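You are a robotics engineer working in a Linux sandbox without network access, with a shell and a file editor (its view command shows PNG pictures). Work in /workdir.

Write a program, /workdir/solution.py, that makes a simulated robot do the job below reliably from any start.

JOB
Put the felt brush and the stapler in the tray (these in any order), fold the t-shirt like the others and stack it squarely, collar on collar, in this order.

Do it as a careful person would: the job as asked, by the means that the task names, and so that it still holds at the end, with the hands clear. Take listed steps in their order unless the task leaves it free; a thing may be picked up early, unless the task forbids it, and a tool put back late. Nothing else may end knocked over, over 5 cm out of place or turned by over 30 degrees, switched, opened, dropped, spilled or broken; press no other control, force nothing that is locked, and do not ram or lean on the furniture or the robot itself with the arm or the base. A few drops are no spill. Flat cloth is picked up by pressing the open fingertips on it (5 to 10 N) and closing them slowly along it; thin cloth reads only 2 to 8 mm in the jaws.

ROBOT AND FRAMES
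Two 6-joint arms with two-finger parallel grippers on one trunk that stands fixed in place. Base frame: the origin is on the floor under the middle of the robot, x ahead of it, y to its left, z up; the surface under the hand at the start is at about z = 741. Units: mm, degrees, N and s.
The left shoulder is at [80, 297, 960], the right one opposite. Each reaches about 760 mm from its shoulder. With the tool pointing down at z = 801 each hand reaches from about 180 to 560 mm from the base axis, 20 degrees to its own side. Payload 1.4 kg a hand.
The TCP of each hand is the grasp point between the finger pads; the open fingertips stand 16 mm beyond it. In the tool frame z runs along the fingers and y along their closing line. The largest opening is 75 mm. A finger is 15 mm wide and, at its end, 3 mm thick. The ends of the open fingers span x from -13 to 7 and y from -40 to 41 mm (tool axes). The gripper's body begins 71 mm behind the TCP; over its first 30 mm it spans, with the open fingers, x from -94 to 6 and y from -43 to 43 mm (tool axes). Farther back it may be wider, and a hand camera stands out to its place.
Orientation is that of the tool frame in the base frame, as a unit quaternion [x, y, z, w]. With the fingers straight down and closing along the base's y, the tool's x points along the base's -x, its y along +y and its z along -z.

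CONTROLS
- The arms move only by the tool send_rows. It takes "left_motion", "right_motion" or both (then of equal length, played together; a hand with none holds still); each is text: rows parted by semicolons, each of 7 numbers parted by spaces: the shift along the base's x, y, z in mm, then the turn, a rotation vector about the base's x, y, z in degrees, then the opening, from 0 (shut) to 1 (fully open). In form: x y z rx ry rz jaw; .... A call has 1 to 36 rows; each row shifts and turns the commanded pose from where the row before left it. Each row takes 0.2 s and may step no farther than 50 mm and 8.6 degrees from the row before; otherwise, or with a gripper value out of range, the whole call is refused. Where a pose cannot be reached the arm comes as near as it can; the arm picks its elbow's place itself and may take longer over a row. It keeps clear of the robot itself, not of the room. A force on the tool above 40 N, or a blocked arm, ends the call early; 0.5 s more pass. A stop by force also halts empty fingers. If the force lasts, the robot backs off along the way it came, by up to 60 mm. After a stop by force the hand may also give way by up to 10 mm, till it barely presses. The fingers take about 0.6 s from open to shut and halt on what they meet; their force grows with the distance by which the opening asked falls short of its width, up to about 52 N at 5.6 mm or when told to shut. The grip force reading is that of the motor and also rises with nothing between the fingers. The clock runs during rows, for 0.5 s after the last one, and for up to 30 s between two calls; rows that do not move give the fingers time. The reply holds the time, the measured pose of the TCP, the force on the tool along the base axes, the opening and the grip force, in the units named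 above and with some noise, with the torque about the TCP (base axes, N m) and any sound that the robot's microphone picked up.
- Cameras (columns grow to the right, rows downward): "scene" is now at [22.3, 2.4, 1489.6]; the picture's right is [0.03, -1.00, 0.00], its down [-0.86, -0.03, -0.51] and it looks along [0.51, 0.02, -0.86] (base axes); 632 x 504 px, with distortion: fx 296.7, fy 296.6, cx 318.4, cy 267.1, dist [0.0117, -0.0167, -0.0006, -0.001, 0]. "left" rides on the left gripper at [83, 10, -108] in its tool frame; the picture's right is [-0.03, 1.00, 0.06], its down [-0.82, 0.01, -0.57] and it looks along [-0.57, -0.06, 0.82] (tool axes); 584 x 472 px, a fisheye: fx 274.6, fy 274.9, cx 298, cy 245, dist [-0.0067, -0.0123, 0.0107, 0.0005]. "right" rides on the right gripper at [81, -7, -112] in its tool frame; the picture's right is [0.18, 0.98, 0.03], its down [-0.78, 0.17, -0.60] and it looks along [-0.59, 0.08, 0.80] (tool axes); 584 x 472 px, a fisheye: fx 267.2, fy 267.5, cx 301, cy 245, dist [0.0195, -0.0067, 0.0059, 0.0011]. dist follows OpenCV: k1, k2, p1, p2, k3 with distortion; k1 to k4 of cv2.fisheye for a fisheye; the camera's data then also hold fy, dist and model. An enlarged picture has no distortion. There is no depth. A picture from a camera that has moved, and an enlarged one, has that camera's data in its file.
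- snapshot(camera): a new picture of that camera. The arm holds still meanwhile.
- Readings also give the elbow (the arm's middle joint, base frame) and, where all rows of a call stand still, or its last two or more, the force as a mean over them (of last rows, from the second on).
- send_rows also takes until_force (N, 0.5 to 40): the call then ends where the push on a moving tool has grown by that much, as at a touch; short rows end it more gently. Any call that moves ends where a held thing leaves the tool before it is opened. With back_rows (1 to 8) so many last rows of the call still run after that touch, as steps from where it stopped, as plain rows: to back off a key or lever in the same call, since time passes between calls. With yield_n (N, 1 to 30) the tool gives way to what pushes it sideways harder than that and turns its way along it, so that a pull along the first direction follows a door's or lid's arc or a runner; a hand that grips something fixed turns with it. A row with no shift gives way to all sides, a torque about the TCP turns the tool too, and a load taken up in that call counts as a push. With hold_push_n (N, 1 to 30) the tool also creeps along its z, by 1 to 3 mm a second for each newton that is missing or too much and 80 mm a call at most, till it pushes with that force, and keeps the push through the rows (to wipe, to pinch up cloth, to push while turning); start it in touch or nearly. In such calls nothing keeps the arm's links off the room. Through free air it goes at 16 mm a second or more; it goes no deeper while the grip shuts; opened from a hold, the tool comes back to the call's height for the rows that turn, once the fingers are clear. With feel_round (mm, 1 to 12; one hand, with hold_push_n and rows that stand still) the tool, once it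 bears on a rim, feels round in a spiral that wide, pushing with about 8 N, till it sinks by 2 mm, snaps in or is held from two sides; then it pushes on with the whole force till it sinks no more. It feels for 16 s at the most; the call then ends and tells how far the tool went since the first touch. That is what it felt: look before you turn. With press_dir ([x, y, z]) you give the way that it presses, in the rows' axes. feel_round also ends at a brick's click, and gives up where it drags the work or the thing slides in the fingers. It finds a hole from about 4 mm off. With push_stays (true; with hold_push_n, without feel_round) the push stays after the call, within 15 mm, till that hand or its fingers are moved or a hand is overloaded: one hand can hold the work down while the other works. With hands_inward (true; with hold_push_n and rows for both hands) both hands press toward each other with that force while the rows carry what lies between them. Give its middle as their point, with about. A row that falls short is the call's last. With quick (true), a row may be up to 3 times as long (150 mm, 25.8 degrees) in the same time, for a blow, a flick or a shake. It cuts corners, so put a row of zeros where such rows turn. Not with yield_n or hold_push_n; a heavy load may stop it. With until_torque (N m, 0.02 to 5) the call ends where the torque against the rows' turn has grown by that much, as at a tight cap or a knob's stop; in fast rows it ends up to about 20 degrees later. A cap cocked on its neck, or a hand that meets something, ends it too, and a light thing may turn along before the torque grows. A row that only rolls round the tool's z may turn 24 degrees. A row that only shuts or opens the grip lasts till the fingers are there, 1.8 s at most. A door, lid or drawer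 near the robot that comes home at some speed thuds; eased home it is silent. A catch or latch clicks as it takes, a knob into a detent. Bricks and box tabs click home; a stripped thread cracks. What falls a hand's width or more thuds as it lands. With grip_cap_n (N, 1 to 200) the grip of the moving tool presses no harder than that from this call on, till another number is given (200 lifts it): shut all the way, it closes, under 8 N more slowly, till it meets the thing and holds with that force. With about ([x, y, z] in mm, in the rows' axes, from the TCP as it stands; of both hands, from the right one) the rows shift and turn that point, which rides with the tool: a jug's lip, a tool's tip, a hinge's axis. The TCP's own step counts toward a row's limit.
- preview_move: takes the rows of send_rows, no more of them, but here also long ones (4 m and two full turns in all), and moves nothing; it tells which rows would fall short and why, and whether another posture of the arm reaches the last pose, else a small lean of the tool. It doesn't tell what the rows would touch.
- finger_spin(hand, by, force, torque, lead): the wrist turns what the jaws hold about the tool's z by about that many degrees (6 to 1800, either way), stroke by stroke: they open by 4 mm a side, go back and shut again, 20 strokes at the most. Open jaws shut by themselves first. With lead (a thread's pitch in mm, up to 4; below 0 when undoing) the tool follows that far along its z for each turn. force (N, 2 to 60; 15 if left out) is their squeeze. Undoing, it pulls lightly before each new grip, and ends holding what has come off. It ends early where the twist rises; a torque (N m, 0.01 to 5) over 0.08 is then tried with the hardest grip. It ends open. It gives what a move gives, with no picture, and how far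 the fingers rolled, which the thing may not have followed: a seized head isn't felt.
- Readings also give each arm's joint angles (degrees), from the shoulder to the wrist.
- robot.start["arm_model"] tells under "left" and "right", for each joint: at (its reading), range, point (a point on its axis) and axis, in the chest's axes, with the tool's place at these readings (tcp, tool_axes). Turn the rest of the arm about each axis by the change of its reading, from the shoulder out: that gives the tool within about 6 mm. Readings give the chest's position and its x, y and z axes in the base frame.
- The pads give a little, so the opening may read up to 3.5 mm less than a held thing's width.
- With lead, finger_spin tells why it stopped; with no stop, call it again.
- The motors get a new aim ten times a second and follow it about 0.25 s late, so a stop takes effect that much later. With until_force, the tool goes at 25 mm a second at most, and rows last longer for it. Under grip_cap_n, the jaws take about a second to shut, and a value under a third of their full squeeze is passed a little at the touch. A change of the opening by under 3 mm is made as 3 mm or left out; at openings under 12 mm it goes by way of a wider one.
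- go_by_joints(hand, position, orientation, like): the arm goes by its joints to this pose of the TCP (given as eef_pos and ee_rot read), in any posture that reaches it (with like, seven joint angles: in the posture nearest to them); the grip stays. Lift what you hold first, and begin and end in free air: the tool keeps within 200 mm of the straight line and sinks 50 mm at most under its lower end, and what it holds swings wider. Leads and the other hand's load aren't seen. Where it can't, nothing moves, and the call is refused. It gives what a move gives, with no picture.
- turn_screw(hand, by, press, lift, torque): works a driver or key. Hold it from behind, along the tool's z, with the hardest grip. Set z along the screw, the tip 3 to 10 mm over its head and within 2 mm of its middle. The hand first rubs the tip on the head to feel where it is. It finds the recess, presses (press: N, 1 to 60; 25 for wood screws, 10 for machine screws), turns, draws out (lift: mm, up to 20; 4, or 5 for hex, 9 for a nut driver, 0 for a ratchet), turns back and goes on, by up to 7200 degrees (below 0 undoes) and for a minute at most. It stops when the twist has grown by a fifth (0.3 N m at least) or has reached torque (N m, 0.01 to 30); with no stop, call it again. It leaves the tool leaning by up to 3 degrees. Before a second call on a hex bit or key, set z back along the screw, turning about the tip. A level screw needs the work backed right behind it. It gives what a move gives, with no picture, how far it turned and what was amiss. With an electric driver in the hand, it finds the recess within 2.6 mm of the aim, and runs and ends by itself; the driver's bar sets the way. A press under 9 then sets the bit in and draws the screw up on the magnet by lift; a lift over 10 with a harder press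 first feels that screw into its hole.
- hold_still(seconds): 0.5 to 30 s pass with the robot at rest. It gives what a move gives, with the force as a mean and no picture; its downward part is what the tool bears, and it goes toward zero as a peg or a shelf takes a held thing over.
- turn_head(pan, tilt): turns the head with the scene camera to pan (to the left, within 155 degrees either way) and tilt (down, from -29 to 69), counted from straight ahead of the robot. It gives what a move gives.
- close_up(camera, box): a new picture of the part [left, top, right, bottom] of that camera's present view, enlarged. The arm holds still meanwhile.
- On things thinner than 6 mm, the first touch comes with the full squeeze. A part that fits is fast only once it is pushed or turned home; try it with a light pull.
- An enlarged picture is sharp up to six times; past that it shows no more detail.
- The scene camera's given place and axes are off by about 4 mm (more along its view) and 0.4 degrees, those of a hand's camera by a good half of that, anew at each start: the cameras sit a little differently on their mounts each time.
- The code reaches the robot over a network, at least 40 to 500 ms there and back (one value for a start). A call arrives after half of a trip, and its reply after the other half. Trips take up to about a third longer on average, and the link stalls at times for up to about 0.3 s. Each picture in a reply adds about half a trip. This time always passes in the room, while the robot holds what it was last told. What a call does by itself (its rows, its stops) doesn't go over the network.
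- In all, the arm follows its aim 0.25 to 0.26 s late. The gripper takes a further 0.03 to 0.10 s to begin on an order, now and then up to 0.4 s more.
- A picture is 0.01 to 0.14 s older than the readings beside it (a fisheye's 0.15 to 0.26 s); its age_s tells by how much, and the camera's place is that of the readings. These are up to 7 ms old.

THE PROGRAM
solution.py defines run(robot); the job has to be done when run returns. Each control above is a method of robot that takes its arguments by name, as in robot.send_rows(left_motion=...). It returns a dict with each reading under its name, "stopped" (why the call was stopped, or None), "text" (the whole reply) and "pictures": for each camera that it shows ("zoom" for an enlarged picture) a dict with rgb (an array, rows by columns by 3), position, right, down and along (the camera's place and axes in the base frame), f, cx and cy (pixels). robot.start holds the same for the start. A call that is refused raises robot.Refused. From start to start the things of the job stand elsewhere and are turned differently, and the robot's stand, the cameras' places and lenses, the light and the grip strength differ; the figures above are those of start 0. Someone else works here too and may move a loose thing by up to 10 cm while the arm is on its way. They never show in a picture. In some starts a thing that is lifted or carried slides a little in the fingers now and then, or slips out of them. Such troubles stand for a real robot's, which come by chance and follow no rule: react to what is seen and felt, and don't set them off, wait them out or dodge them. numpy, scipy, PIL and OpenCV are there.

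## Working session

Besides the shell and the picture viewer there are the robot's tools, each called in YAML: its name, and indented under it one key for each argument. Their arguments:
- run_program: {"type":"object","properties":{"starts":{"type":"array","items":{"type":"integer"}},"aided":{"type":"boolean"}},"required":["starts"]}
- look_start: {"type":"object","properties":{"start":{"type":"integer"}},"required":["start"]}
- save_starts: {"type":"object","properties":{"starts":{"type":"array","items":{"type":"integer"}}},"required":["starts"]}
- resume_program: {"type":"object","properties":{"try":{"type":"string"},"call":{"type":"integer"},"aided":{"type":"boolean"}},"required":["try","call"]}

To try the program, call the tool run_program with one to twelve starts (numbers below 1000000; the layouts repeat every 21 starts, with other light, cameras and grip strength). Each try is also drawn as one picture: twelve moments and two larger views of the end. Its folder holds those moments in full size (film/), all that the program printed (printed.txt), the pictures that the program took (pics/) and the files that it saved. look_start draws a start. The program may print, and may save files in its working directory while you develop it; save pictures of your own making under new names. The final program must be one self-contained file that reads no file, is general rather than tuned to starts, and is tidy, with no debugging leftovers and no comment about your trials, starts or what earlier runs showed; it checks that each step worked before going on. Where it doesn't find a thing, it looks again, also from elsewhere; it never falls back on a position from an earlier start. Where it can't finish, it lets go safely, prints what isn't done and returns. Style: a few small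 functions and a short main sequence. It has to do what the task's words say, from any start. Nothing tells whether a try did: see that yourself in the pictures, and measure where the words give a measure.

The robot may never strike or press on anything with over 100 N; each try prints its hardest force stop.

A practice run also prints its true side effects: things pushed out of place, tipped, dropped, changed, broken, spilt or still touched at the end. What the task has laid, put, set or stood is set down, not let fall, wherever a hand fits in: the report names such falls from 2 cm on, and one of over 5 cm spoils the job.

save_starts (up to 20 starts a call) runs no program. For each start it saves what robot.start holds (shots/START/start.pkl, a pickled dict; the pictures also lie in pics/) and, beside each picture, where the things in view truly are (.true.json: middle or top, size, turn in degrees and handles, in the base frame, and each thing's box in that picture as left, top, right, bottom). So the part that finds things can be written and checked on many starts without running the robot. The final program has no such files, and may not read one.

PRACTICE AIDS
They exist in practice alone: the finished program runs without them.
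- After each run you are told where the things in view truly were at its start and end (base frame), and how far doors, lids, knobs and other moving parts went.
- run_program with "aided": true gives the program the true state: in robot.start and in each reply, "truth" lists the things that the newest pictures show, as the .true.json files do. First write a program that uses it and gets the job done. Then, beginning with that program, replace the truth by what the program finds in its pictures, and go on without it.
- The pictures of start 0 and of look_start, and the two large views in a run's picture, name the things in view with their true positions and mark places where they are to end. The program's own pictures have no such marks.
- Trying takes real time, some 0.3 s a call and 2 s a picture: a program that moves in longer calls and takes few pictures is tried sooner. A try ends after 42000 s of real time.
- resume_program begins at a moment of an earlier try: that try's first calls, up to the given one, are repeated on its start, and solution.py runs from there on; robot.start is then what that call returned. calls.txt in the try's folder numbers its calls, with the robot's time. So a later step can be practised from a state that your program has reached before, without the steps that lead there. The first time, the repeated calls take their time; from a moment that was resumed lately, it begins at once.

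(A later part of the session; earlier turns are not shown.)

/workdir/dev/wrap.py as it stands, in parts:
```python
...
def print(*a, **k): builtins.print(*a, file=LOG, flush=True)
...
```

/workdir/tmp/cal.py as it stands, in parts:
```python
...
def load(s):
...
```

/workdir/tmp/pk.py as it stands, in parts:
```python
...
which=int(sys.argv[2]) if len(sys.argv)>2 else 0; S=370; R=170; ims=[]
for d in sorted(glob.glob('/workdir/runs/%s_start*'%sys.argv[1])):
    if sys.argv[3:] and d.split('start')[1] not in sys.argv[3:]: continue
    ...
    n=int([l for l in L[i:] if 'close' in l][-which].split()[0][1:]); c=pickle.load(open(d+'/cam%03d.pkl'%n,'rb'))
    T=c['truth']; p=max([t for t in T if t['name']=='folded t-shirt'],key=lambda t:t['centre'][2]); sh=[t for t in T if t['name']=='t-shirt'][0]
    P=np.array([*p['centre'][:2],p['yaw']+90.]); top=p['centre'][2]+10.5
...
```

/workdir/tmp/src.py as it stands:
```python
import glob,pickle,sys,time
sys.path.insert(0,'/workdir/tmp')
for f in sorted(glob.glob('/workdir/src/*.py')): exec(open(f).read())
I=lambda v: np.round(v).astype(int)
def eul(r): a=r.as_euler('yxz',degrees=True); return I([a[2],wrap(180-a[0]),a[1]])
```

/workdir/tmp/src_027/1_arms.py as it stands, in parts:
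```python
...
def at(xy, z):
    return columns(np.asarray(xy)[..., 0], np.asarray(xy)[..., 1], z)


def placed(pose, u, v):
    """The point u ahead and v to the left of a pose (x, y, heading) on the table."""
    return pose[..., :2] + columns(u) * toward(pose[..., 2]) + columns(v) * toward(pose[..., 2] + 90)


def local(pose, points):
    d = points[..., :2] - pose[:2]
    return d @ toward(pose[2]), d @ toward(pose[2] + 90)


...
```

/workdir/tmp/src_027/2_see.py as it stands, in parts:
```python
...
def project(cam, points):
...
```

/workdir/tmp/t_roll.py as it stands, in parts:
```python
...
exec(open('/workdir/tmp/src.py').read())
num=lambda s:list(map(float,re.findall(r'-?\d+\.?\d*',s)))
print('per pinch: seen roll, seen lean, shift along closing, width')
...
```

```bash
cd /workdir && cat src/5_shirt.py; cat dev/wrap.py; cat build.sh
```

```text
# ---------------------------------------------------------------- the shirt
SLANT = 62.0  # heading of shirt and pile for the last fold, at which the hands stand side by side
CROSS_FOLD = 243.0  # from the hem
SIDE_FOLD = 104.0  # from the middle
TAUT = 13.0  # each hand draws outward by this, or the edge between them sags into a pleat


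def hover(arms, z, spots, opening, outlines):
    """Take the hands over their (place, orientation) and see by the cloth how far off they are; gives the spots levelled."""
    arms.error, levelled = {}, {}
    if not arms.travel({hand: (at(xy, z), rot) for hand, (xy, rot) in spots.items()}, opening):
        raise Stuck("the hands do not get to the shirt")
    for hand, (xy, rot) in spots.items():
        error = hand_error(arms.robot.snapshot(camera=hand)["pictures"][hand], arms.reading(hand), outlines)
        arms.error[hand] = local(columns(0, 0, heading(xy - BASE[hand])), error)
        axis = np.cross(rot.apply([0, 1, 0]), UP)
        levelled[hand] = xy, Rot.from_rotvec(-axis * (error[3:] @ axis), degrees=True) * rot
    return levelled


def pinch(arms, z, spots, least):
    """Press the open fingertips on the cloth and close them; where they hold too few layers, spread it and press harder."""
    opening, hands = arms.opening["left"], list(spots)
    arms.move({hand: [(at(xy, z + 28), rot), (at(xy, z), rot)] for hand, (xy, rot) in spots.items()}, 15)
    for force, demand in ((7, 1), (10, 1), (10, 0.55)):
        arms.press(hands, force, z - 25)
        arms.grip(hands, 0, hold_push_n=force, press_dir=[0, 0, -1])
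        hands = [hand for hand in hands if arms.width(hand) < demand * least[hand]]
        if not hands:
            return arms.shift({hand: 45 * UP for hand in spots}, 2)
        opening += 6
        arms.grip(hands, opening)
    raise Stuck("the fingers get no hold of the shirt")


def carry_shirt(arms, paths, step):
    if not arms.move(paths, step, 12) or min(arms.width(hand) for hand in SIDE) < 0.8:
        raise Stuck("the shirt could not be carried to its place")
    arms.rest(1.5)


def let_go(arms, sweep):
    """Open the fingers as they sweep on, so that they lay the pinched ridge over flat."""
    for opening, part in ((20, 0.25), (42, 0.75)):
        arms.opening = {hand: opening for hand in SIDE}
        arms.move({hand: [(arms.tip(hand) + part * sweep, arms.rot(hand))] for hand in SIDE}, 12)
    for hand in ("right", "left"):
        arms.move({hand: [(arms.tip(hand) + 45 * UP - arms.rot(hand).apply([0, 0, 20]), arms.rot(hand))]})
        arms.park([hand])
    arms.error = {}


def fold_in_half(arms, scene, tray, hem):
    """Lift the shirt across its middle and lay it down slanted, beside the tray, with its lower half underneath."""
    across = {hand: 148.0 * side for hand, side in SIDE.items()}
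    start, end = at(placed(hem, CROSS_FOLD, 0), hem[2]), np.array([402.0, -190.0, SLANT])
    end[1] += max(local(end, tray.corners())[0].max() + 15, 0) / np.sin(np.radians(SLANT))
    yaw = {hand: max(start[2] - 90, heading(placed(start, 0, v) - BASE[hand]) - 100) for hand, v in across.items()}
    spots = {hand: (placed(start, 0, v), tool(yaw[hand])) for hand, v in across.items()}
    mask = cloth_mask(top_view(scene.cam, scene.z + 4), scene.table) & shirt_area(hem)
    pinch(arms, scene.z, hover(arms, scene.z + 32, spots, 48, [outline(mask, scene.z + 4)]), {"left": 2.6, "right": 2.6})
    ahead = at(placed(end, 295, 0), SLANT)
    lifting = [(start + (ahead - start) * part, 325, part) for part in np.linspace(0, 1, 6)]
    laying = [(at(placed(end, u, 0), SLANT), height, 1) for u, height in ((288, 278), (70, 48), (28, 11))]
    for line in (lifting, laying):
        carry_shirt(arms, {hand: [(at(placed(pose, 0, v + TAUT * SIDE[hand]), scene.z + height), tool(yaw[hand] + (SLANT - 90 - yaw[hand]) * part))
                                  for pose, height, part in line] for hand, v in across.items()}, 28)
    let_go(arms, at(-38 * toward(SLANT), 5))
    return at(placed(end, 95, 0), SLANT)


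def find_half(scene, rough):
    """The print's pose on the halved shirt, the shirt's mask, and how far it extends below and above the print."""
    def locate(view):
        chest = find_print(scene.close_up(rough, 190)[0], scene.z + 14, scene.table, rough)
        if chest is None:
            return None
        u, v = local(chest, GRID)
        mask = blobs(cloth_mask(top_view(view[0], scene.z + 8), scene.table) & (abs(u - 45) < 165) & (abs(v) < 290), 0)[0]
        return chest, mask, np.percentile(u[mask & (abs(abs(v) - 80) < 30)], [0.5, 99.5])

    return scene.find("the halved shirt", locate)


def folding_misfit(room, poses):
    """How badly these poses of the pile suit the last fold: stretched far, the right arm would twist the hanging cloth."""
    x, _, angle = np.moveaxis(poses, -1, 0)
    stretch = norm(placed(poses, -100, 70) - BASE["right"])
    excess = [385 - x, x - 445, 3 * (58 - angle), 3 * (angle - 80), 18 - pile_room(room, poses), 0.25 * (stretch - 520)]
    return 2 * (np.maximum(excess, 0) ** 2).sum(0)


def fold_onto_pile(arms, scene, half, pile):
    """Lift the halved shirt along one side fold; lay its other side on the pile, and the rest back over it."""
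    chest, mask, (near, far) = half
    along, lean = {"right": near + 20, "left": near + 178}, {"right": 29, "left": -5}
    goal = at(placed(pile, 4 - (near + far) / 2, -6), pile[2])
    layers = [outline(grown(drawn(placed(pile, *PILE[PILE[:, 2] == z, :2].T)), -7), scene.z + z) for z in np.unique(PILE[:, 2])]
    hover(arms, scene.z + PILE_TOP + 72, {hand: (placed(goal, u, 45), tool(goal[2], lean[hand], -20)) for hand, u in along.items()}, 60, layers)
    error_over_pile = arms.error
    spots = {hand: (placed(chest, u, SIDE_FOLD), tool(chest[2], lean[hand])) for hand, u in along.items()}
    pinch(arms, scene.z + 5, hover(arms, scene.z + 37, spots, 60, [outline(mask, scene.z + z) for z in (4, 12)]), {"left": 4.7, "right": 2.5})
    arms.error = error_over_pile
    lifting = [(chest, 40, 110, 0), (chest, 30, 360, 15), (goal, 70, 345, 15)]
    laying = [(goal, -138, 191, 0), (goal, -98, 198, 0), (goal, -42, 153, 8), (goal, 45, 72, 20), (goal, 94, 30, 20)]
    for line in (lifting, laying):
        carry_shirt(arms, {hand: [(at(placed(pose, u - 2 * SIDE[hand], v), scene.z + PILE_TOP + height - 3 * SIDE[hand]),
                                   tool(pose[2], lean[hand], -roll)) for pose, v, height, roll in line] for hand, u in along.items()}, 26)
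    let_go(arms, at(30 * toward(pile[2] + 90), 18))


def fetch_pile(arms, scene, pile, half):
    def locate(view):
        return find_pile(*view, grown(half[1], 6), pile.pose)

    pile.pose = scene.find("the pile", locate)
    room = distance(half[1])
    if pile.slide(arms, scene, lambda poses: folding_misfit(room, poses), locate, room, care=0.05) > 3000:
        raise Stuck("the pile could not be brought into the reach of both hands")


def return_pile(arms, scene, pile, shirt):
    """A new shirt changes the pile's outline, so the pile is followed by the change from where it now appears."""
    known = pile.pose
    seen = scene.find("the pile", lambda view: find_pile(*view, shirt, known, STACK))

    def locate(view):
        stack = find_pile(*view, shirt, pile.pose, STACK)
        return None if stack is None else at(placed(stack, *local(seen, known)), stack[2] + known[2] - seen[2])

    pile.slide(arms, scene, pile.displacement, locate, distance(shirt), care=0.25)
    if norm(pile.pose[:2] - pile.home[:2]) > 45 or abs(pile.pose[2] - pile.home[2]) > 25:
        raise Stuck("the pile could not be brought back to its place")


def fold_and_stack(arms, scene):
    tray, hem, stack = scene.find("the tray, the shirt and its pile", find_layout)
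    half = find_half(scene, fold_in_half(arms, scene, tray, hem))
    pile, shirt = Pile(stack.pose, scene.z), half[1]
    try:
        fetch_pile(arms, scene, pile, half)
        fold_onto_pile(arms, scene, half, pile.pose)
        shirt = np.zeros_like(shirt)
    finally:
        arms.retire(scene.z)
        return_pile(arms, scene, pile, shirt)


def run(robot):
    arms, scene = Arms(robot), Scene(robot)
    undone = ["putting the brush in the tray", "putting the stapler in the tray", "folding and stacking the t-shirt"]
    try:
        arms.park()
        touch_table(arms, scene)
        pile = scene.find("the tray, the shirt and its pile", find_layout)[2]
        for name in ("the brush", "the stapler"):
            put_in_tray(arms, scene, name, pile)
            undone.pop(0)
        fold_and_stack(arms, scene)
    except (Stuck, robot.Refused) as reason:
        print("Not done: %s (%s)." % ("; ".join(undone), reason))
        arms.retire(scene.z)


# ================================================================ development wrapper
import time, re, os, builtins, traceback, pickle
T0 = time.time()
START = int(re.search(r'_start(\d+)', os.getcwd()).group(1)) if '_start' in os.getcwd() else -1
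LOG = open('log.txt', 'w')
def print(*a, **k): builtins.print(*a, file=LOG, flush=True)
def short(v):
    if isinstance(v, Rot):
        a = v.as_euler('yxz', degrees=True); return 'R(%.0f,%.0f,%.0f)' % (a[2], wrap(180 - a[0]), a[1])
    if isinstance(v, np.ndarray):
        return '<%s>' % 'x'.join(map(str, v.shape)) if v.size > 12 else '[' + ' '.join('%.1f' % x if abs(x) < 100 else '%.0f' % x for x in v.ravel()) + ']'
    if isinstance(v, dict): return 'cam' if 'rgb' in v else '{' + ', '.join('%s:%s' % (k[0], short(x)) for k, x in v.items()) + '}'
    if isinstance(v, (list, tuple)): return '(' + ', '.join(short(x) for x in v) + ')'
    if isinstance(v, float): return '%.1f' % v
    if isinstance(v, (str, int, bool, np.bool_, type(None))): return str(v)
    return '.'
class Proxy:
    def __init__(s, r): s.r, s.start, s.Refused, s.n, s.state, s.seen = r, r.start, r.Refused, 0, {}, {}
    def __getattr__(s, name):
        def call(**k):
            if False:
                for i in range(3):
                    t = [t for t in s.r.snapshot(camera='scene')['truth'] if t['name'] == 't-shirt']; s.n += 2
                    if t: print('   HANG', t[0]['own_corners'][1:3])
                    s.r.hold_still(seconds=0.5)
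                s.snapshot(camera='scene')
            s.n += 1
            r = getattr(s.r, name)(**k)
            if 'left_eef_pos' in r: s.state = {k: v for k, v in r.items() if k[:4] in ('left', 'righ')}
            o = '  #%d t%.1f r%.0f %s' % (s.n, r.get('t', -1), time.time() - T0, name[:5])
            for h in SIDE:
                if h + '_motion' in k:
                    s.high = r[h + '_eef_pos'][2] > 1000
                    q = Rot.from_quat(r[h + '_ee_rot'])
                    o += ' | %s n%d %s %s F%s w%.1f' % (h[0], k[h + '_motion'].count(';') + 1, short(r[h + '_eef_pos'] + q.apply([0, 0, 16])), short(q), np.round(r[h + '_force']).astype(int), r[h + '_width'])
            if name in ('snapshot', 'close_up'):
                o += ' ' + k['camera']
                for c in r['pictures'].values(): pickle.dump(dict(c, truth=r.get('truth'), state=s.state), open('cam%03d.pkl' % s.n, 'wb'))
                for t in r.get('truth') or []:
                    if 'centre' in t and t['name'] in ('stapler', 'felt brush', 'tray', 'folded t-shirt', 't-shirt'):
                        key = t['name'] + ('%d' % (t['centre'][2] // 1) if 'folded' in t['name'] else '')
                        d = '%s y%.0f%s' % (short(np.array(t['centre'], float)), wrap(t.get('yaw', 0) + (90 if t['name'][0] == 't' or 'fold' in t['name'] else 0)), ' TILT%d' % t['tilt'] if t.get('tilt', 0) > 4 else '')
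                        if 'corners' in t: d += ' top%d' % t['top_z']
                        if s.seen.get(key) != d: o += ' [T %s %s]' % (t['name'][:6], d)
                        s.seen[key] = d
            elif name != 'turn_head':
                extra = [l for l in r['text'].split('\n') if not re.match(r'(t:|left_|right_|chest|head pan|\w+ joints allow)', l)]
                o += ' ' + re.sub(r'stops so far: \d+|out of reach, approached as far as the arm can', '', ' '.join(extra))[:220]
            print(o)
            r = dict(r); r.pop('truth', None)
            return r
        return call
def traced(name, cls=None):
    f = getattr(cls, name) if cls else globals()[name]
    def g(*a, **k):
        t = time.process_time()
        slow = any(isinstance(x, Arms) for x in a)
        if slow: print('>', name, short([x for x in a if short(x) != '.']))
        r = f(*a, **k)
        print('<' if slow else '=', name, short(r), 'cpu%.1f' % (time.process_time() - t))
        return r
    if cls: setattr(cls, name, g)
    else: globals()[name] = g
_carry, _return = carry_shirt, return_pile
def carry_shirt(arms, *a):
    _carry(arms, *a); print('HANG'); arms.robot.snapshot(camera='scene')
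def return_pile(arms, scene, pile, shirt):
    scene.look(); scene.close_up(pile.pose, 200)
    try: _return(arms, scene, pile, shirt)
    finally: scene.close_up(pile.pose, 200)
for _n in 'hover hand_error find_tray find_shirt find_pile find_print find_fingertips fit_brush fit_stapler touch_table plan_grasp seen_offset pick_up set_down carry_thing put_in_tray feel_table fetch_pile return_pile pinch fold_in_half find_half fold_onto_pile'.split() + globals().get('MORE', []):
    if _n in globals(): traced(_n)
traced('push', Pile); traced('slide', Pile)
_run = globals().get('stage', run)
def run(robot):
    try: _run(Proxy(robot))
    except Exception: print(traceback.format_exc()); builtins.print('EXC', traceback.format_exc().strip().split('\n')[-1])
#!/bin/bash
# build.sh [stage]  (no argument: final; "all": whole job with logging)
cd /workdir
if [ -z "$1" ]; then cat src/*.py > solution.py
elif [ "$1" = all ]; then cat src/*.py dev/wrap.py > solution.py
else cat src/*.py dev/s_$1.py dev/wrap.py > solution.py; fi
python3 -m py_compile solution.py && wc -l solution.py
```

```bash
cd /workdir && python3 - <<'E'
s=open('tmp/pk.py').read()
s=s.replace("""    T=c['truth']; p=max(""","""    T=list(c['truth'])
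    for nm in ('folded t-shirt','t-shirt'):
        if not any(t['name']==nm for t in T):
            for f in sorted(glob.glob(d+'/cam*.pkl'),key=lambda f:abs(int(f[-7:-4])-n+.1)):
                tt=[t for t in pickle.load(open(f,'rb'))['truth'] or [] if t['name']==nm]
                if tt: T+=tt; print('  (%s from %s, close-up %d)'%(nm,f[-7:-4],n)); break
    p=max(""")
open('tmp/pk.py','w').write(s)
E
python3 tmp/pk.py 027 1
```

```text
t189 neck [121  -2] mid [-3  0] top 38 corners [-112   94] [-116  -81] [ 119 -106] [106  96]
t198 neck [96 -6] mid [-17  -1] top 40 corners [-130   93] [-119 -100] [ 125 -110] [ 92 108]
t218 neck [107 -16] mid [-2 -1] top 50 corners [-111   97] [-105  -76] [ 101 -122] [100  97]
t227 neck [120  19] mid [-10  16] top 35 corners [-129  -71] [ 112 -103] [108 119] [-125  125]
t243 neck [119  -6] mid [-2 -2] top 49 corners [-113   87] [-107  -70] [ 117 -109] [101 106]
t274 neck [117  -1] mid [-7  2] top 44 corners [-111   98] [-126  -68] [  99 -119] [105 107]
t300 neck [ 97 -16] mid [-14   6] top 51 corners [-122  -84] [ 99 -97] [112 105] [-105  100]
t329 neck [107  -7] mid [-12   7] top 46 corners [-111  104] [-100  -86] [101 -93] [ 94 112]
t346 neck [107 -25] mid [-17   1] top 62 corners [-117  100] [ -92 -119] [  94 -109] [ 98 105]
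t351 neck [109  -1] mid [-13   3] top 46 corners [-115  103] [-134  -83] [ 100 -115] [100 100]
t352 neck [114   9] mid [-6  2] top 37 corners [-109  -84] [ 119 -101] [106  99] [-118   93]
t355 neck [114   2] mid [-6  9] top 59 corners [-95 -75] [ 104 -102] [104 102] [-121   97]
```

View /workdir/tmp/a.png

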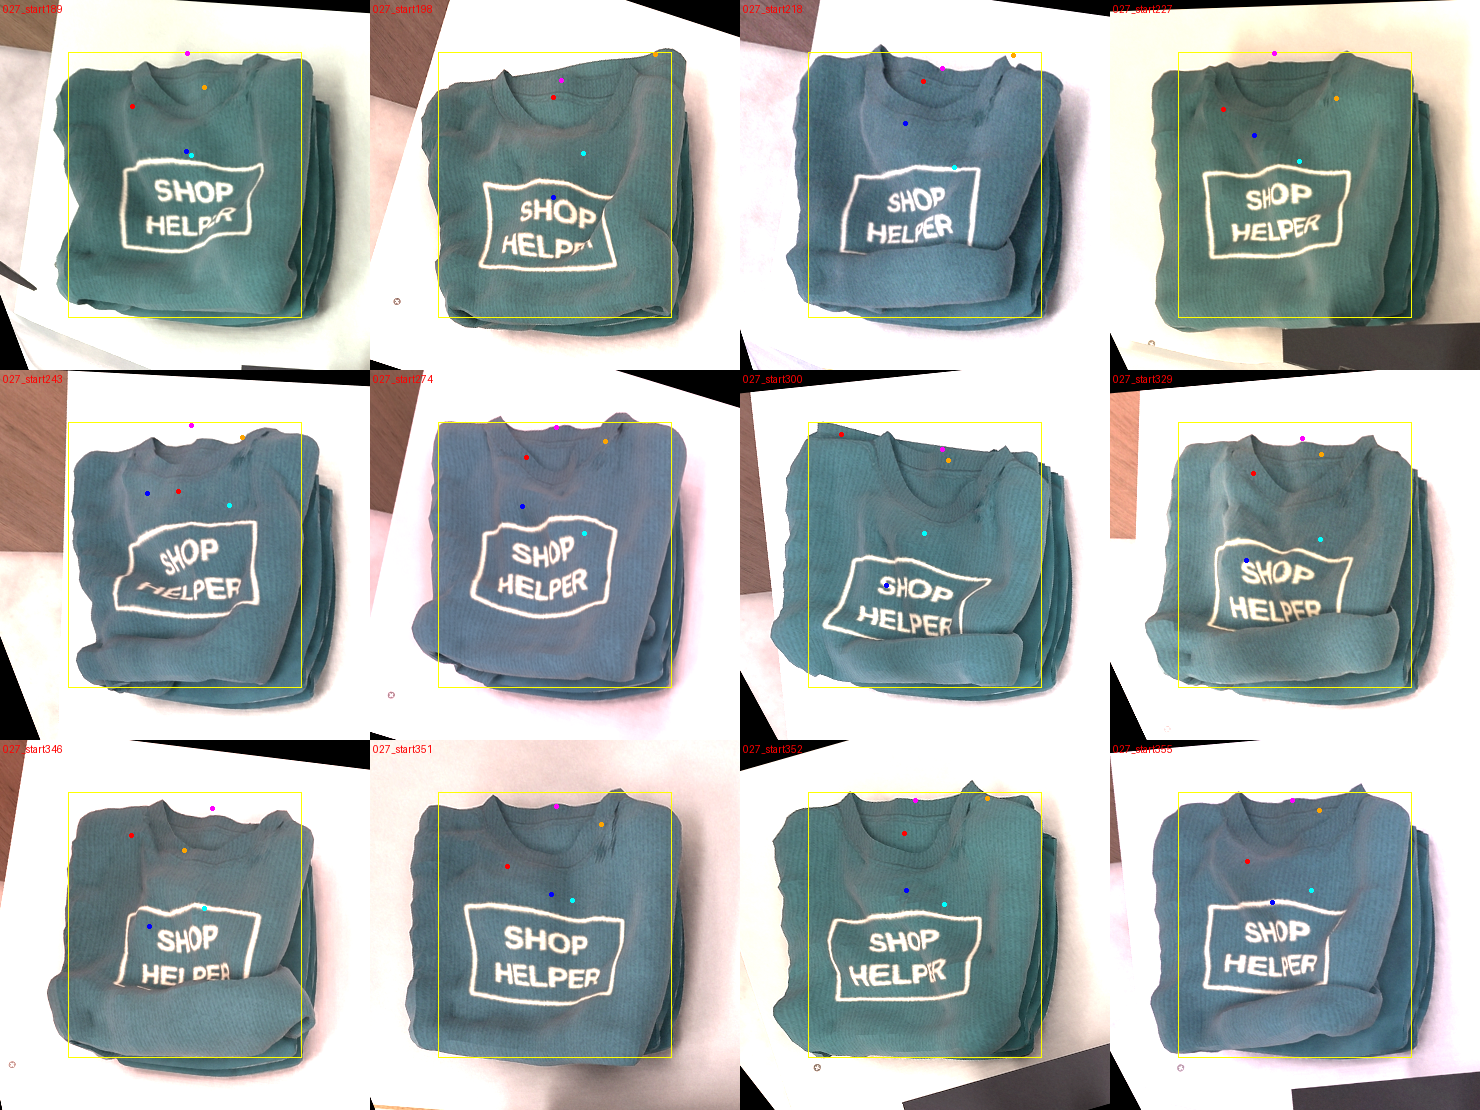

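```bash
cd /workdir && cat tmp/seq.py tmp/tv.py; ls dev; python3 tmp/tv.py tmp/a.png 4 370 $(python3 tmp/seq.py half2 runs/027_start*)
```

```text
"""seq.py what runs... : prints tv specs; what = flat|half|packet"""
import sys,re
out=[]
for r in sys.argv[2:]:
    L=open('/workdir/runs/%s/log.txt'%r).read().split('\n')
    for w in sys.argv[1].split(','):
        key,kind,view={'flat':('> fold_in_half','snaps',':440,110,310'),'half':('< fold_in_half','close',':460,-90,260'),'half2':('< fold_in_half','snaps',':460,-90,300'),'packet':('< fold_onto_pile','close','')}[w]
        try:
            i=next(k for k,l in enumerate(L) if l.startswith(key)); j=next(k for k in (range(i,0,-1) if w=='flat' else range(i,len(L))) if kind in L[k])
            out.append('%s:%s%s'%(r,L[j].split()[0][1:],view))
        except StopIteration: pass
print(' '.join(out))
"""tv.py out cols size  run:call[:x,y,half] ...   top views with truth overlay"""
import sys,glob,pickle,re
for f in sorted(glob.glob('/workdir/src/*.py')): exec(open(f).read())
from PIL import Image, ImageDraw
def tv(spec,size):
    p=spec.split(':'); d='/workdir/runs/'+p[0]; 
    f=sorted(glob.glob(d+'/cam*.pkl'))[int(p[1])] if int(p[1])<0 else d+'/cam%03d.pkl'%int(p[1])
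    cam=pickle.load(open(f,'rb')); T=cam.get('truth') or []
    piles=sorted([t for t in T if t['name']=='folded t-shirt'],key=lambda t:-t['centre'][2]); sh=[t for t in T if t['name']=='t-shirt']
    if len(p)>2: x,y,h=map(float,p[2].split(',')); z=float(p[3]) if len(p)>3 else 752
    else: x,y,z=sh[0]['centre']; h=190
    g=columns(*np.meshgrid(np.linspace(x+h,x-h,size),np.linspace(y+h,y-h,size),indexing='ij'))
    uv=project(cam,at(g,z)).astype(np.float32)
    im=cv2.remap(np.float32(cam['rgb']),uv[...,0],uv[...,1],cv2.INTER_CUBIC); im=(im.clip(0,255)/255)**0.6*255
    I=Image.fromarray(np.uint8(im)); D=ImageDraw.Draw(I)
    P=lambda q:[((y+h-b)/(2*h)*size,(x+h-a)/(2*h)*size) for a,b in cast(cam,np.array(q,float),z)]
    for t in piles[:1]: D.polygon(P(at(Box(np.array([*t['centre'][:2],t['yaw']+90]),244,215,0).corners(),t['centre'][2]+10)),outline=(255,255,0))
    for t in sh:
        for q,c in zip(P(t['own_corners']+[t['neck']]),['red','red','blue','blue','magenta']): D.ellipse([q[0]-2,q[1]-2,q[0]+2,q[1]+2],fill=c)
    D.text((3,3),spec,fill=(255,0,0)); return I
if __name__=='__main__':
    cols,size=int(sys.argv[2]),int(sys.argv[3]); ims=[tv(s,size) for s in sys.argv[4:]]
    W=Image.new('RGB',(size*cols,size*((len(ims)+cols-1)//cols)))
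    for k,i in enumerate(ims): W.paste(i,(size*(k%cols),size*(k//cols)))
    W.save(sys.argv[1])
arms.py
dbg.py
e1.py
e2.py
e3.py
e4.py
exp.py
fake.py
s_cal.py
s_height.py
s_level.py
s_near.py
s_probe.py
s_probe2.py
s_taut.py
s_things.py
s_touch.py
see.py
smoke.py
wrap.pyTraceback (most recent call last):
  File "/workdir/tmp/seq.py", line 5, in <module>
    L=open('/workdir/runs/%s/log.txt'%r).read().split('\n')
      ~~~~^^^^^^^^^^^^^^^^^^^^^^^^^^^^^^
FileNotFoundError: [Errno 2] No such file or directory: '/workdir/runs/runs/027_start189/log.txt'
Traceback (most recent call last):
AttributeError: '_idat' object has no attribute 'fileno'

During handling of the above exception, another exception occurred:

Traceback (most recent call last):
  File "/workdir/tmp/tv.py", line 25, in <module>
    W.save(sys.argv[1])
    ~~~~~~^^^^^^^^^^^^^
ValueError: cannot write empty image
```

View /workdir/tmp/a.png

```bash
cd /workdir; python3 tmp/tv.py tmp/a.png 4 370 $(python3 tmp/seq.py half $(cd runs; ls -d 027_start*))
```

```text
(no output)
```

View /workdir/tmp/a.png

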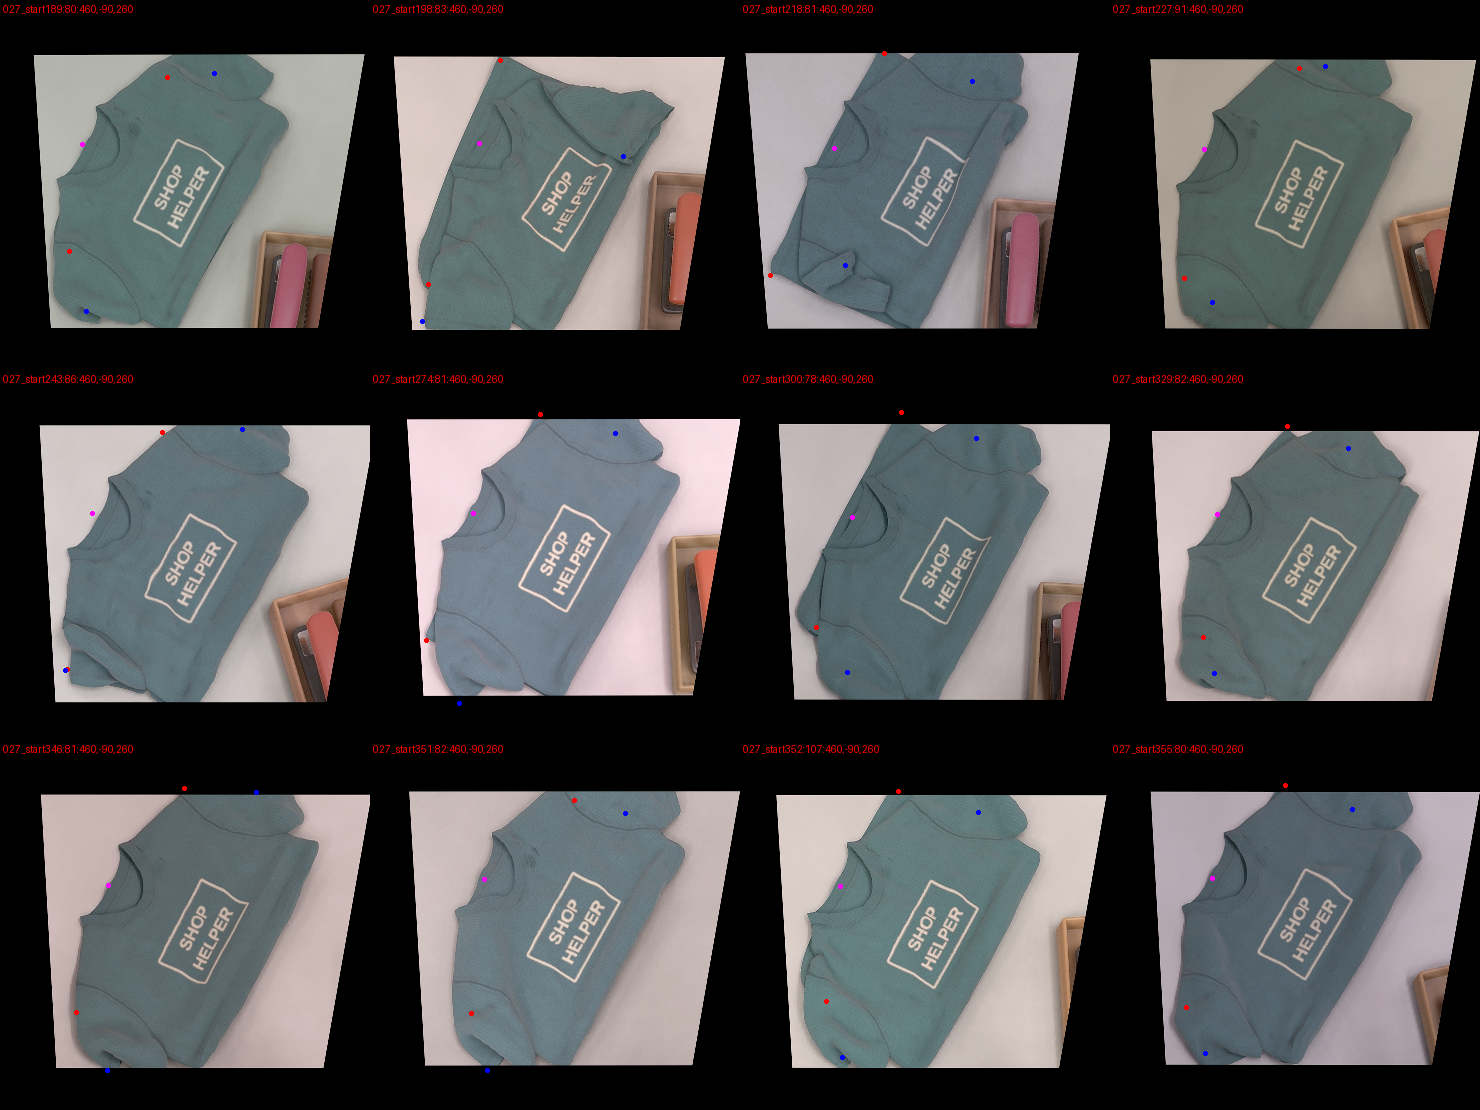

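```bash
cd /workdir && cat tmp/hang.py; python3 tmp/hang.py 2,3 4 027_start329 027_start346 027_start355 027_start300 027_start351 027_start227
```

```text
"""hang.py which(0..3,..) cols run... : crops of HANG pictures"""
import sys,pickle
exec(open('/workdir/tmp/src.py').read())
from PIL import Image, ImageDraw
ims=[]; C=int(sys.argv[2]); S=1560//C
for r in sys.argv[3:]:
    L=open('/workdir/runs/%s/log.txt'%r).read().split('\n'); N=[int(L[i+1].split()[0][1:]) for i,l in enumerate(L) if l=='HANG']
    for k in map(int,sys.argv[1].split(',')):
        if k>=len(N): continue
        c=pickle.load(open('/workdir/runs/%s/cam%03d.pkl'%(r,N[k]),'rb')); m=(np.array(c['state']['left_eef_pos'])+c['state']['right_eef_pos'])/2
        x,y=project(c,at(m,(m[2]+790)/2)); R=120 if k>1 else 150
        J=Image.fromarray(np.uint8((c['rgb']/255)**0.7*255)).resize((S,S),Image.BICUBIC,box=(max(x-R,0),max(y-R,0),max(x-R,0)+2*R,max(y-R,0)+2*R)); D=ImageDraw.Draw(J); D.text((3,3),r[-8:]+':%d'%N[k],fill='red')
        for t in c['truth'] or []:
            if t['name']=='t-shirt':
                for p,col in zip(project(c,np.array(t['own_corners'])),('red','orange','blue','cyan')):
                    p=(p-[max(x-R,0),max(y-R,0)])*S/2/R; D.ellipse([*(p-3),*(p+3)],fill=col)
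        ims.append(J)
W=Image.new('RGB',(S*C,S*((len(ims)+C-1)//C)))
for k,i in enumerate(ims): W.paste(i,(S*(k%C),S*(k//C)))
W.save('/workdir/tmp/a.png')
```

View /workdir/tmp/a.png

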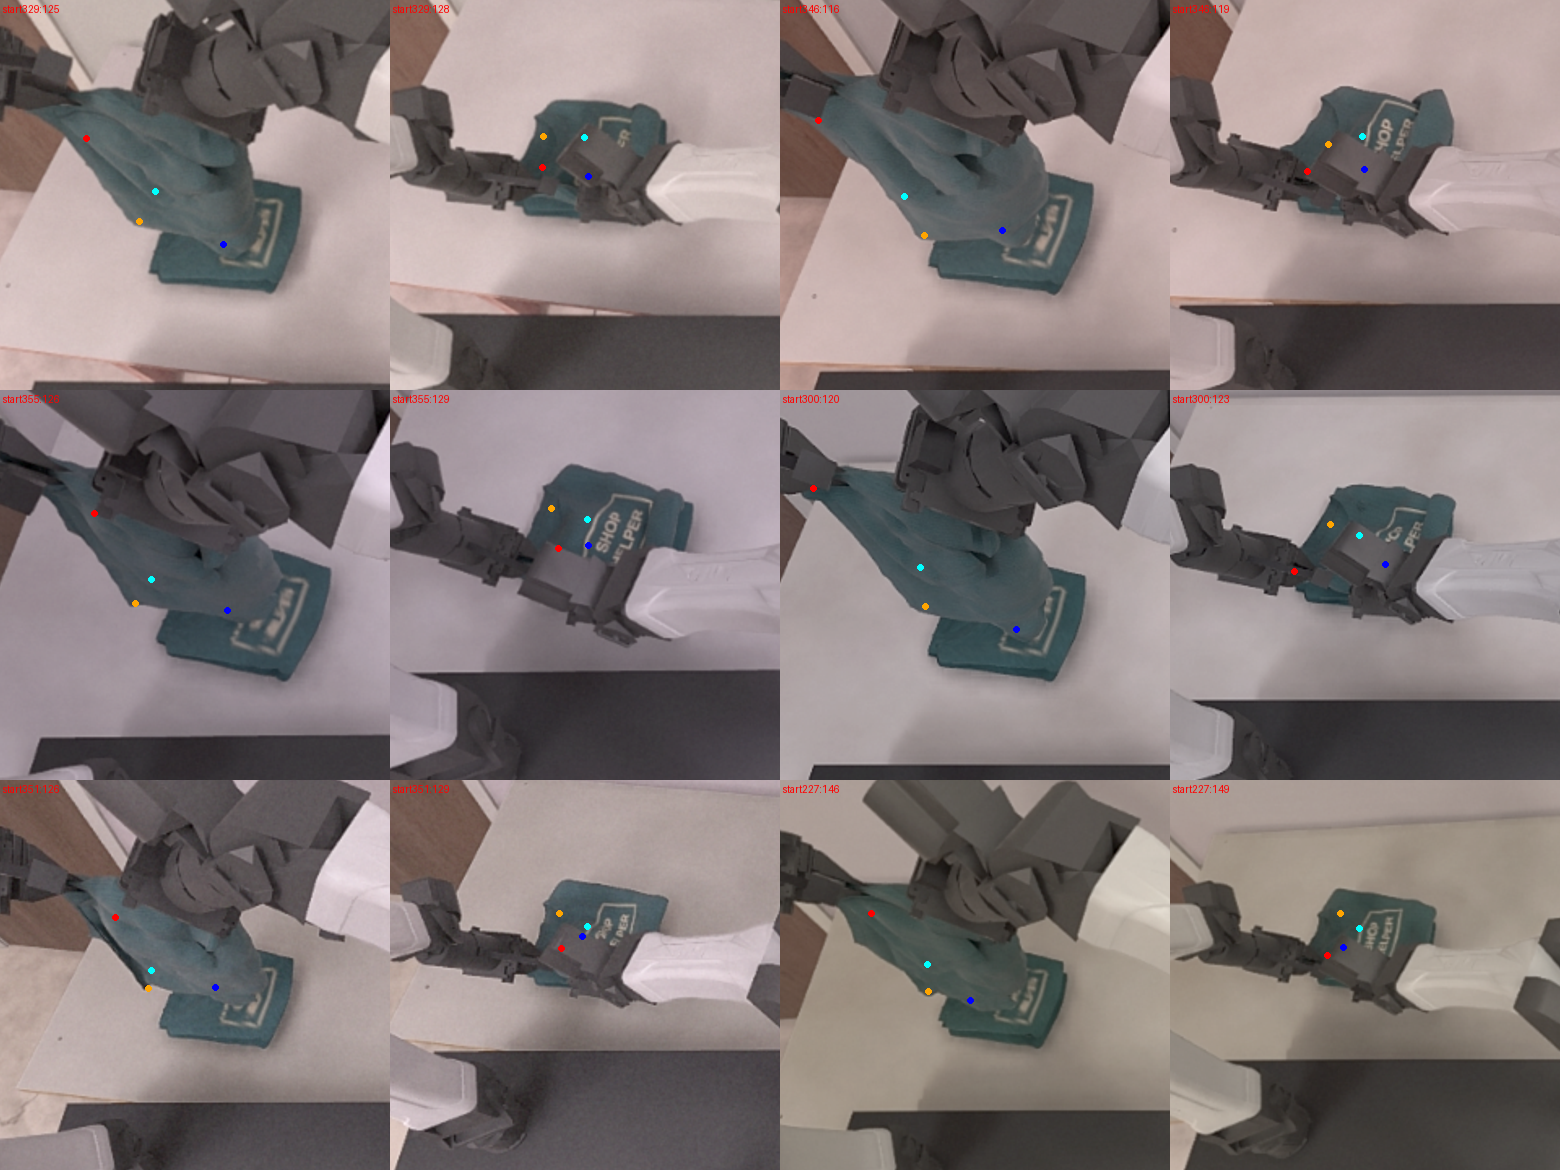

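```bash
cd /workdir && cat > tmp/hf.py <<'E'
"""hf.py RUN [starts]: halves in the print's frame, contrast stretched"""
import sys,pickle,glob
exec(open('/workdir/tmp/src.py').read())
from PIL import Image, ImageDraw
ims=[]; W,H=520,270
for d in sorted(glob.glob('/workdir/runs/%s_start*'%sys.argv[1])):
    if sys.argv[2:] and d.split('start')[1] not in sys.argv[2:]: continue
    L=open(d+'/log.txt').read().split('\n')
    for i in [k for k,l in enumerate(L) if l.startswith('= find_half')]:
        nums=[float(x) for x in re.findall(r'-?\d+\.?\d*',re.sub(r'<.*?>','',L[i]))]
        P=np.array(nums[:3]); near,far=nums[3:5]
        n=int([l for l in L[:i] if 'close' in l][-1].split()[0][1:]); c=pickle.load(open(d+'/cam%03d.pkl'%n,'rb'))
        sh=[t for t in c['truth'] if t['name']=='t-shirt'][0]; z=min(q[2] for q in sh['own_corners'])+10
        u,v=np.meshgrid(np.linspace(180,-110,H),np.linspace(280,-280,W),indexing='ij'); uv=project(c,at(placed(P,u,v),z)).astype(np.float32)
        J=np.float32(cv2.remap(c['rgb'],uv[...,0],uv[...,1],cv2.INTER_LINEAR))[...,1]; m=np.median(J[60:200,150:370])
        J=Image.fromarray(np.uint8(np.clip(128+(J/m-1)*420,0,255))).convert('RGB'); D=ImageDraw.Draw(J); D.text((3,3),d[-12:],fill='red')
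        for q,col in zip(sh['own_corners'],('red','orange','blue','cyan')):
            a,b=local(P,np.array(q)); x,y=(280-b)*W/560,(180-a)*H/290; D.ellipse([x-2,y-2,x+2,y+2],fill=col)
        ims.append(J); print(d[-4:],'near %d far %d'%(near,far),'ang %d'%P[2],'top %d'%(sh['top_z']-z+10),'hem',*[I(local(P,np.array(q))) for q in sh['own_corners']])
C=3; Wd=Image.new('RGB',(W*C,H*((len(ims)+C-1)//C)))
for k,i in enumerate(ims): Wd.paste(i,(W*(k%C),H*(k//C)))
Wd.save('/workdir/tmp/a.png')
E
python3 tmp/hf.py 027
```

```text
t189 near -83 far 153 ang 61 top 29 hem [ 89 140] [  85 -144] [  29 -181] [ 27 204]
t198 near -75 far 183 ang 57 top 27 hem [ 99 205] [ 184 -123] [-44 -82] [ 77 254]
t218 near -77 far 156 ang 59 top 35 hem [134 206] [ 153 -153] [  23 -183] [ 39 151]
t227 near -96 far 151 ang 63 top 22 hem [ 96 177] [  80 -167] [  48 -186] [ 44 190]
t243 near -97 far 153 ang 60 top 42 hem [ 64 203] [ 113 -155] [  16 -214] [ 65 207]
t274 near -89 far 153 ang 60 top 28 hem [118 191] [ 133 -166] [  28 -196] [ 33 246]
t300 near -75 far 161 ang 63 top 26 hem [122 151] [ 151 -176] [  39 -190] [ 55 187]
t329 near -86 far 155 ang 59 top 26 hem [ 76 160] [ 130 -161] [  39 -180] [ 37 195]
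t346 near -94 far 153 ang 62 top 33 hem [104 179] [ 117 -176] [  23 -217] [ 26 232]
t351 near -83 far 155 ang 60 top 33 hem [ 70 171] [  91 -167] [  17 -187] [ 12 230]
t352 near -85 far 159 ang 60 top 30 hem [ 90 154] [ 146 -158] [  30 -188] [ 30 214]
t355 near -88 far 155 ang 59 top 32 hem [ 86 182] [ 127 -166] [  27 -186] [ 33 222]
```

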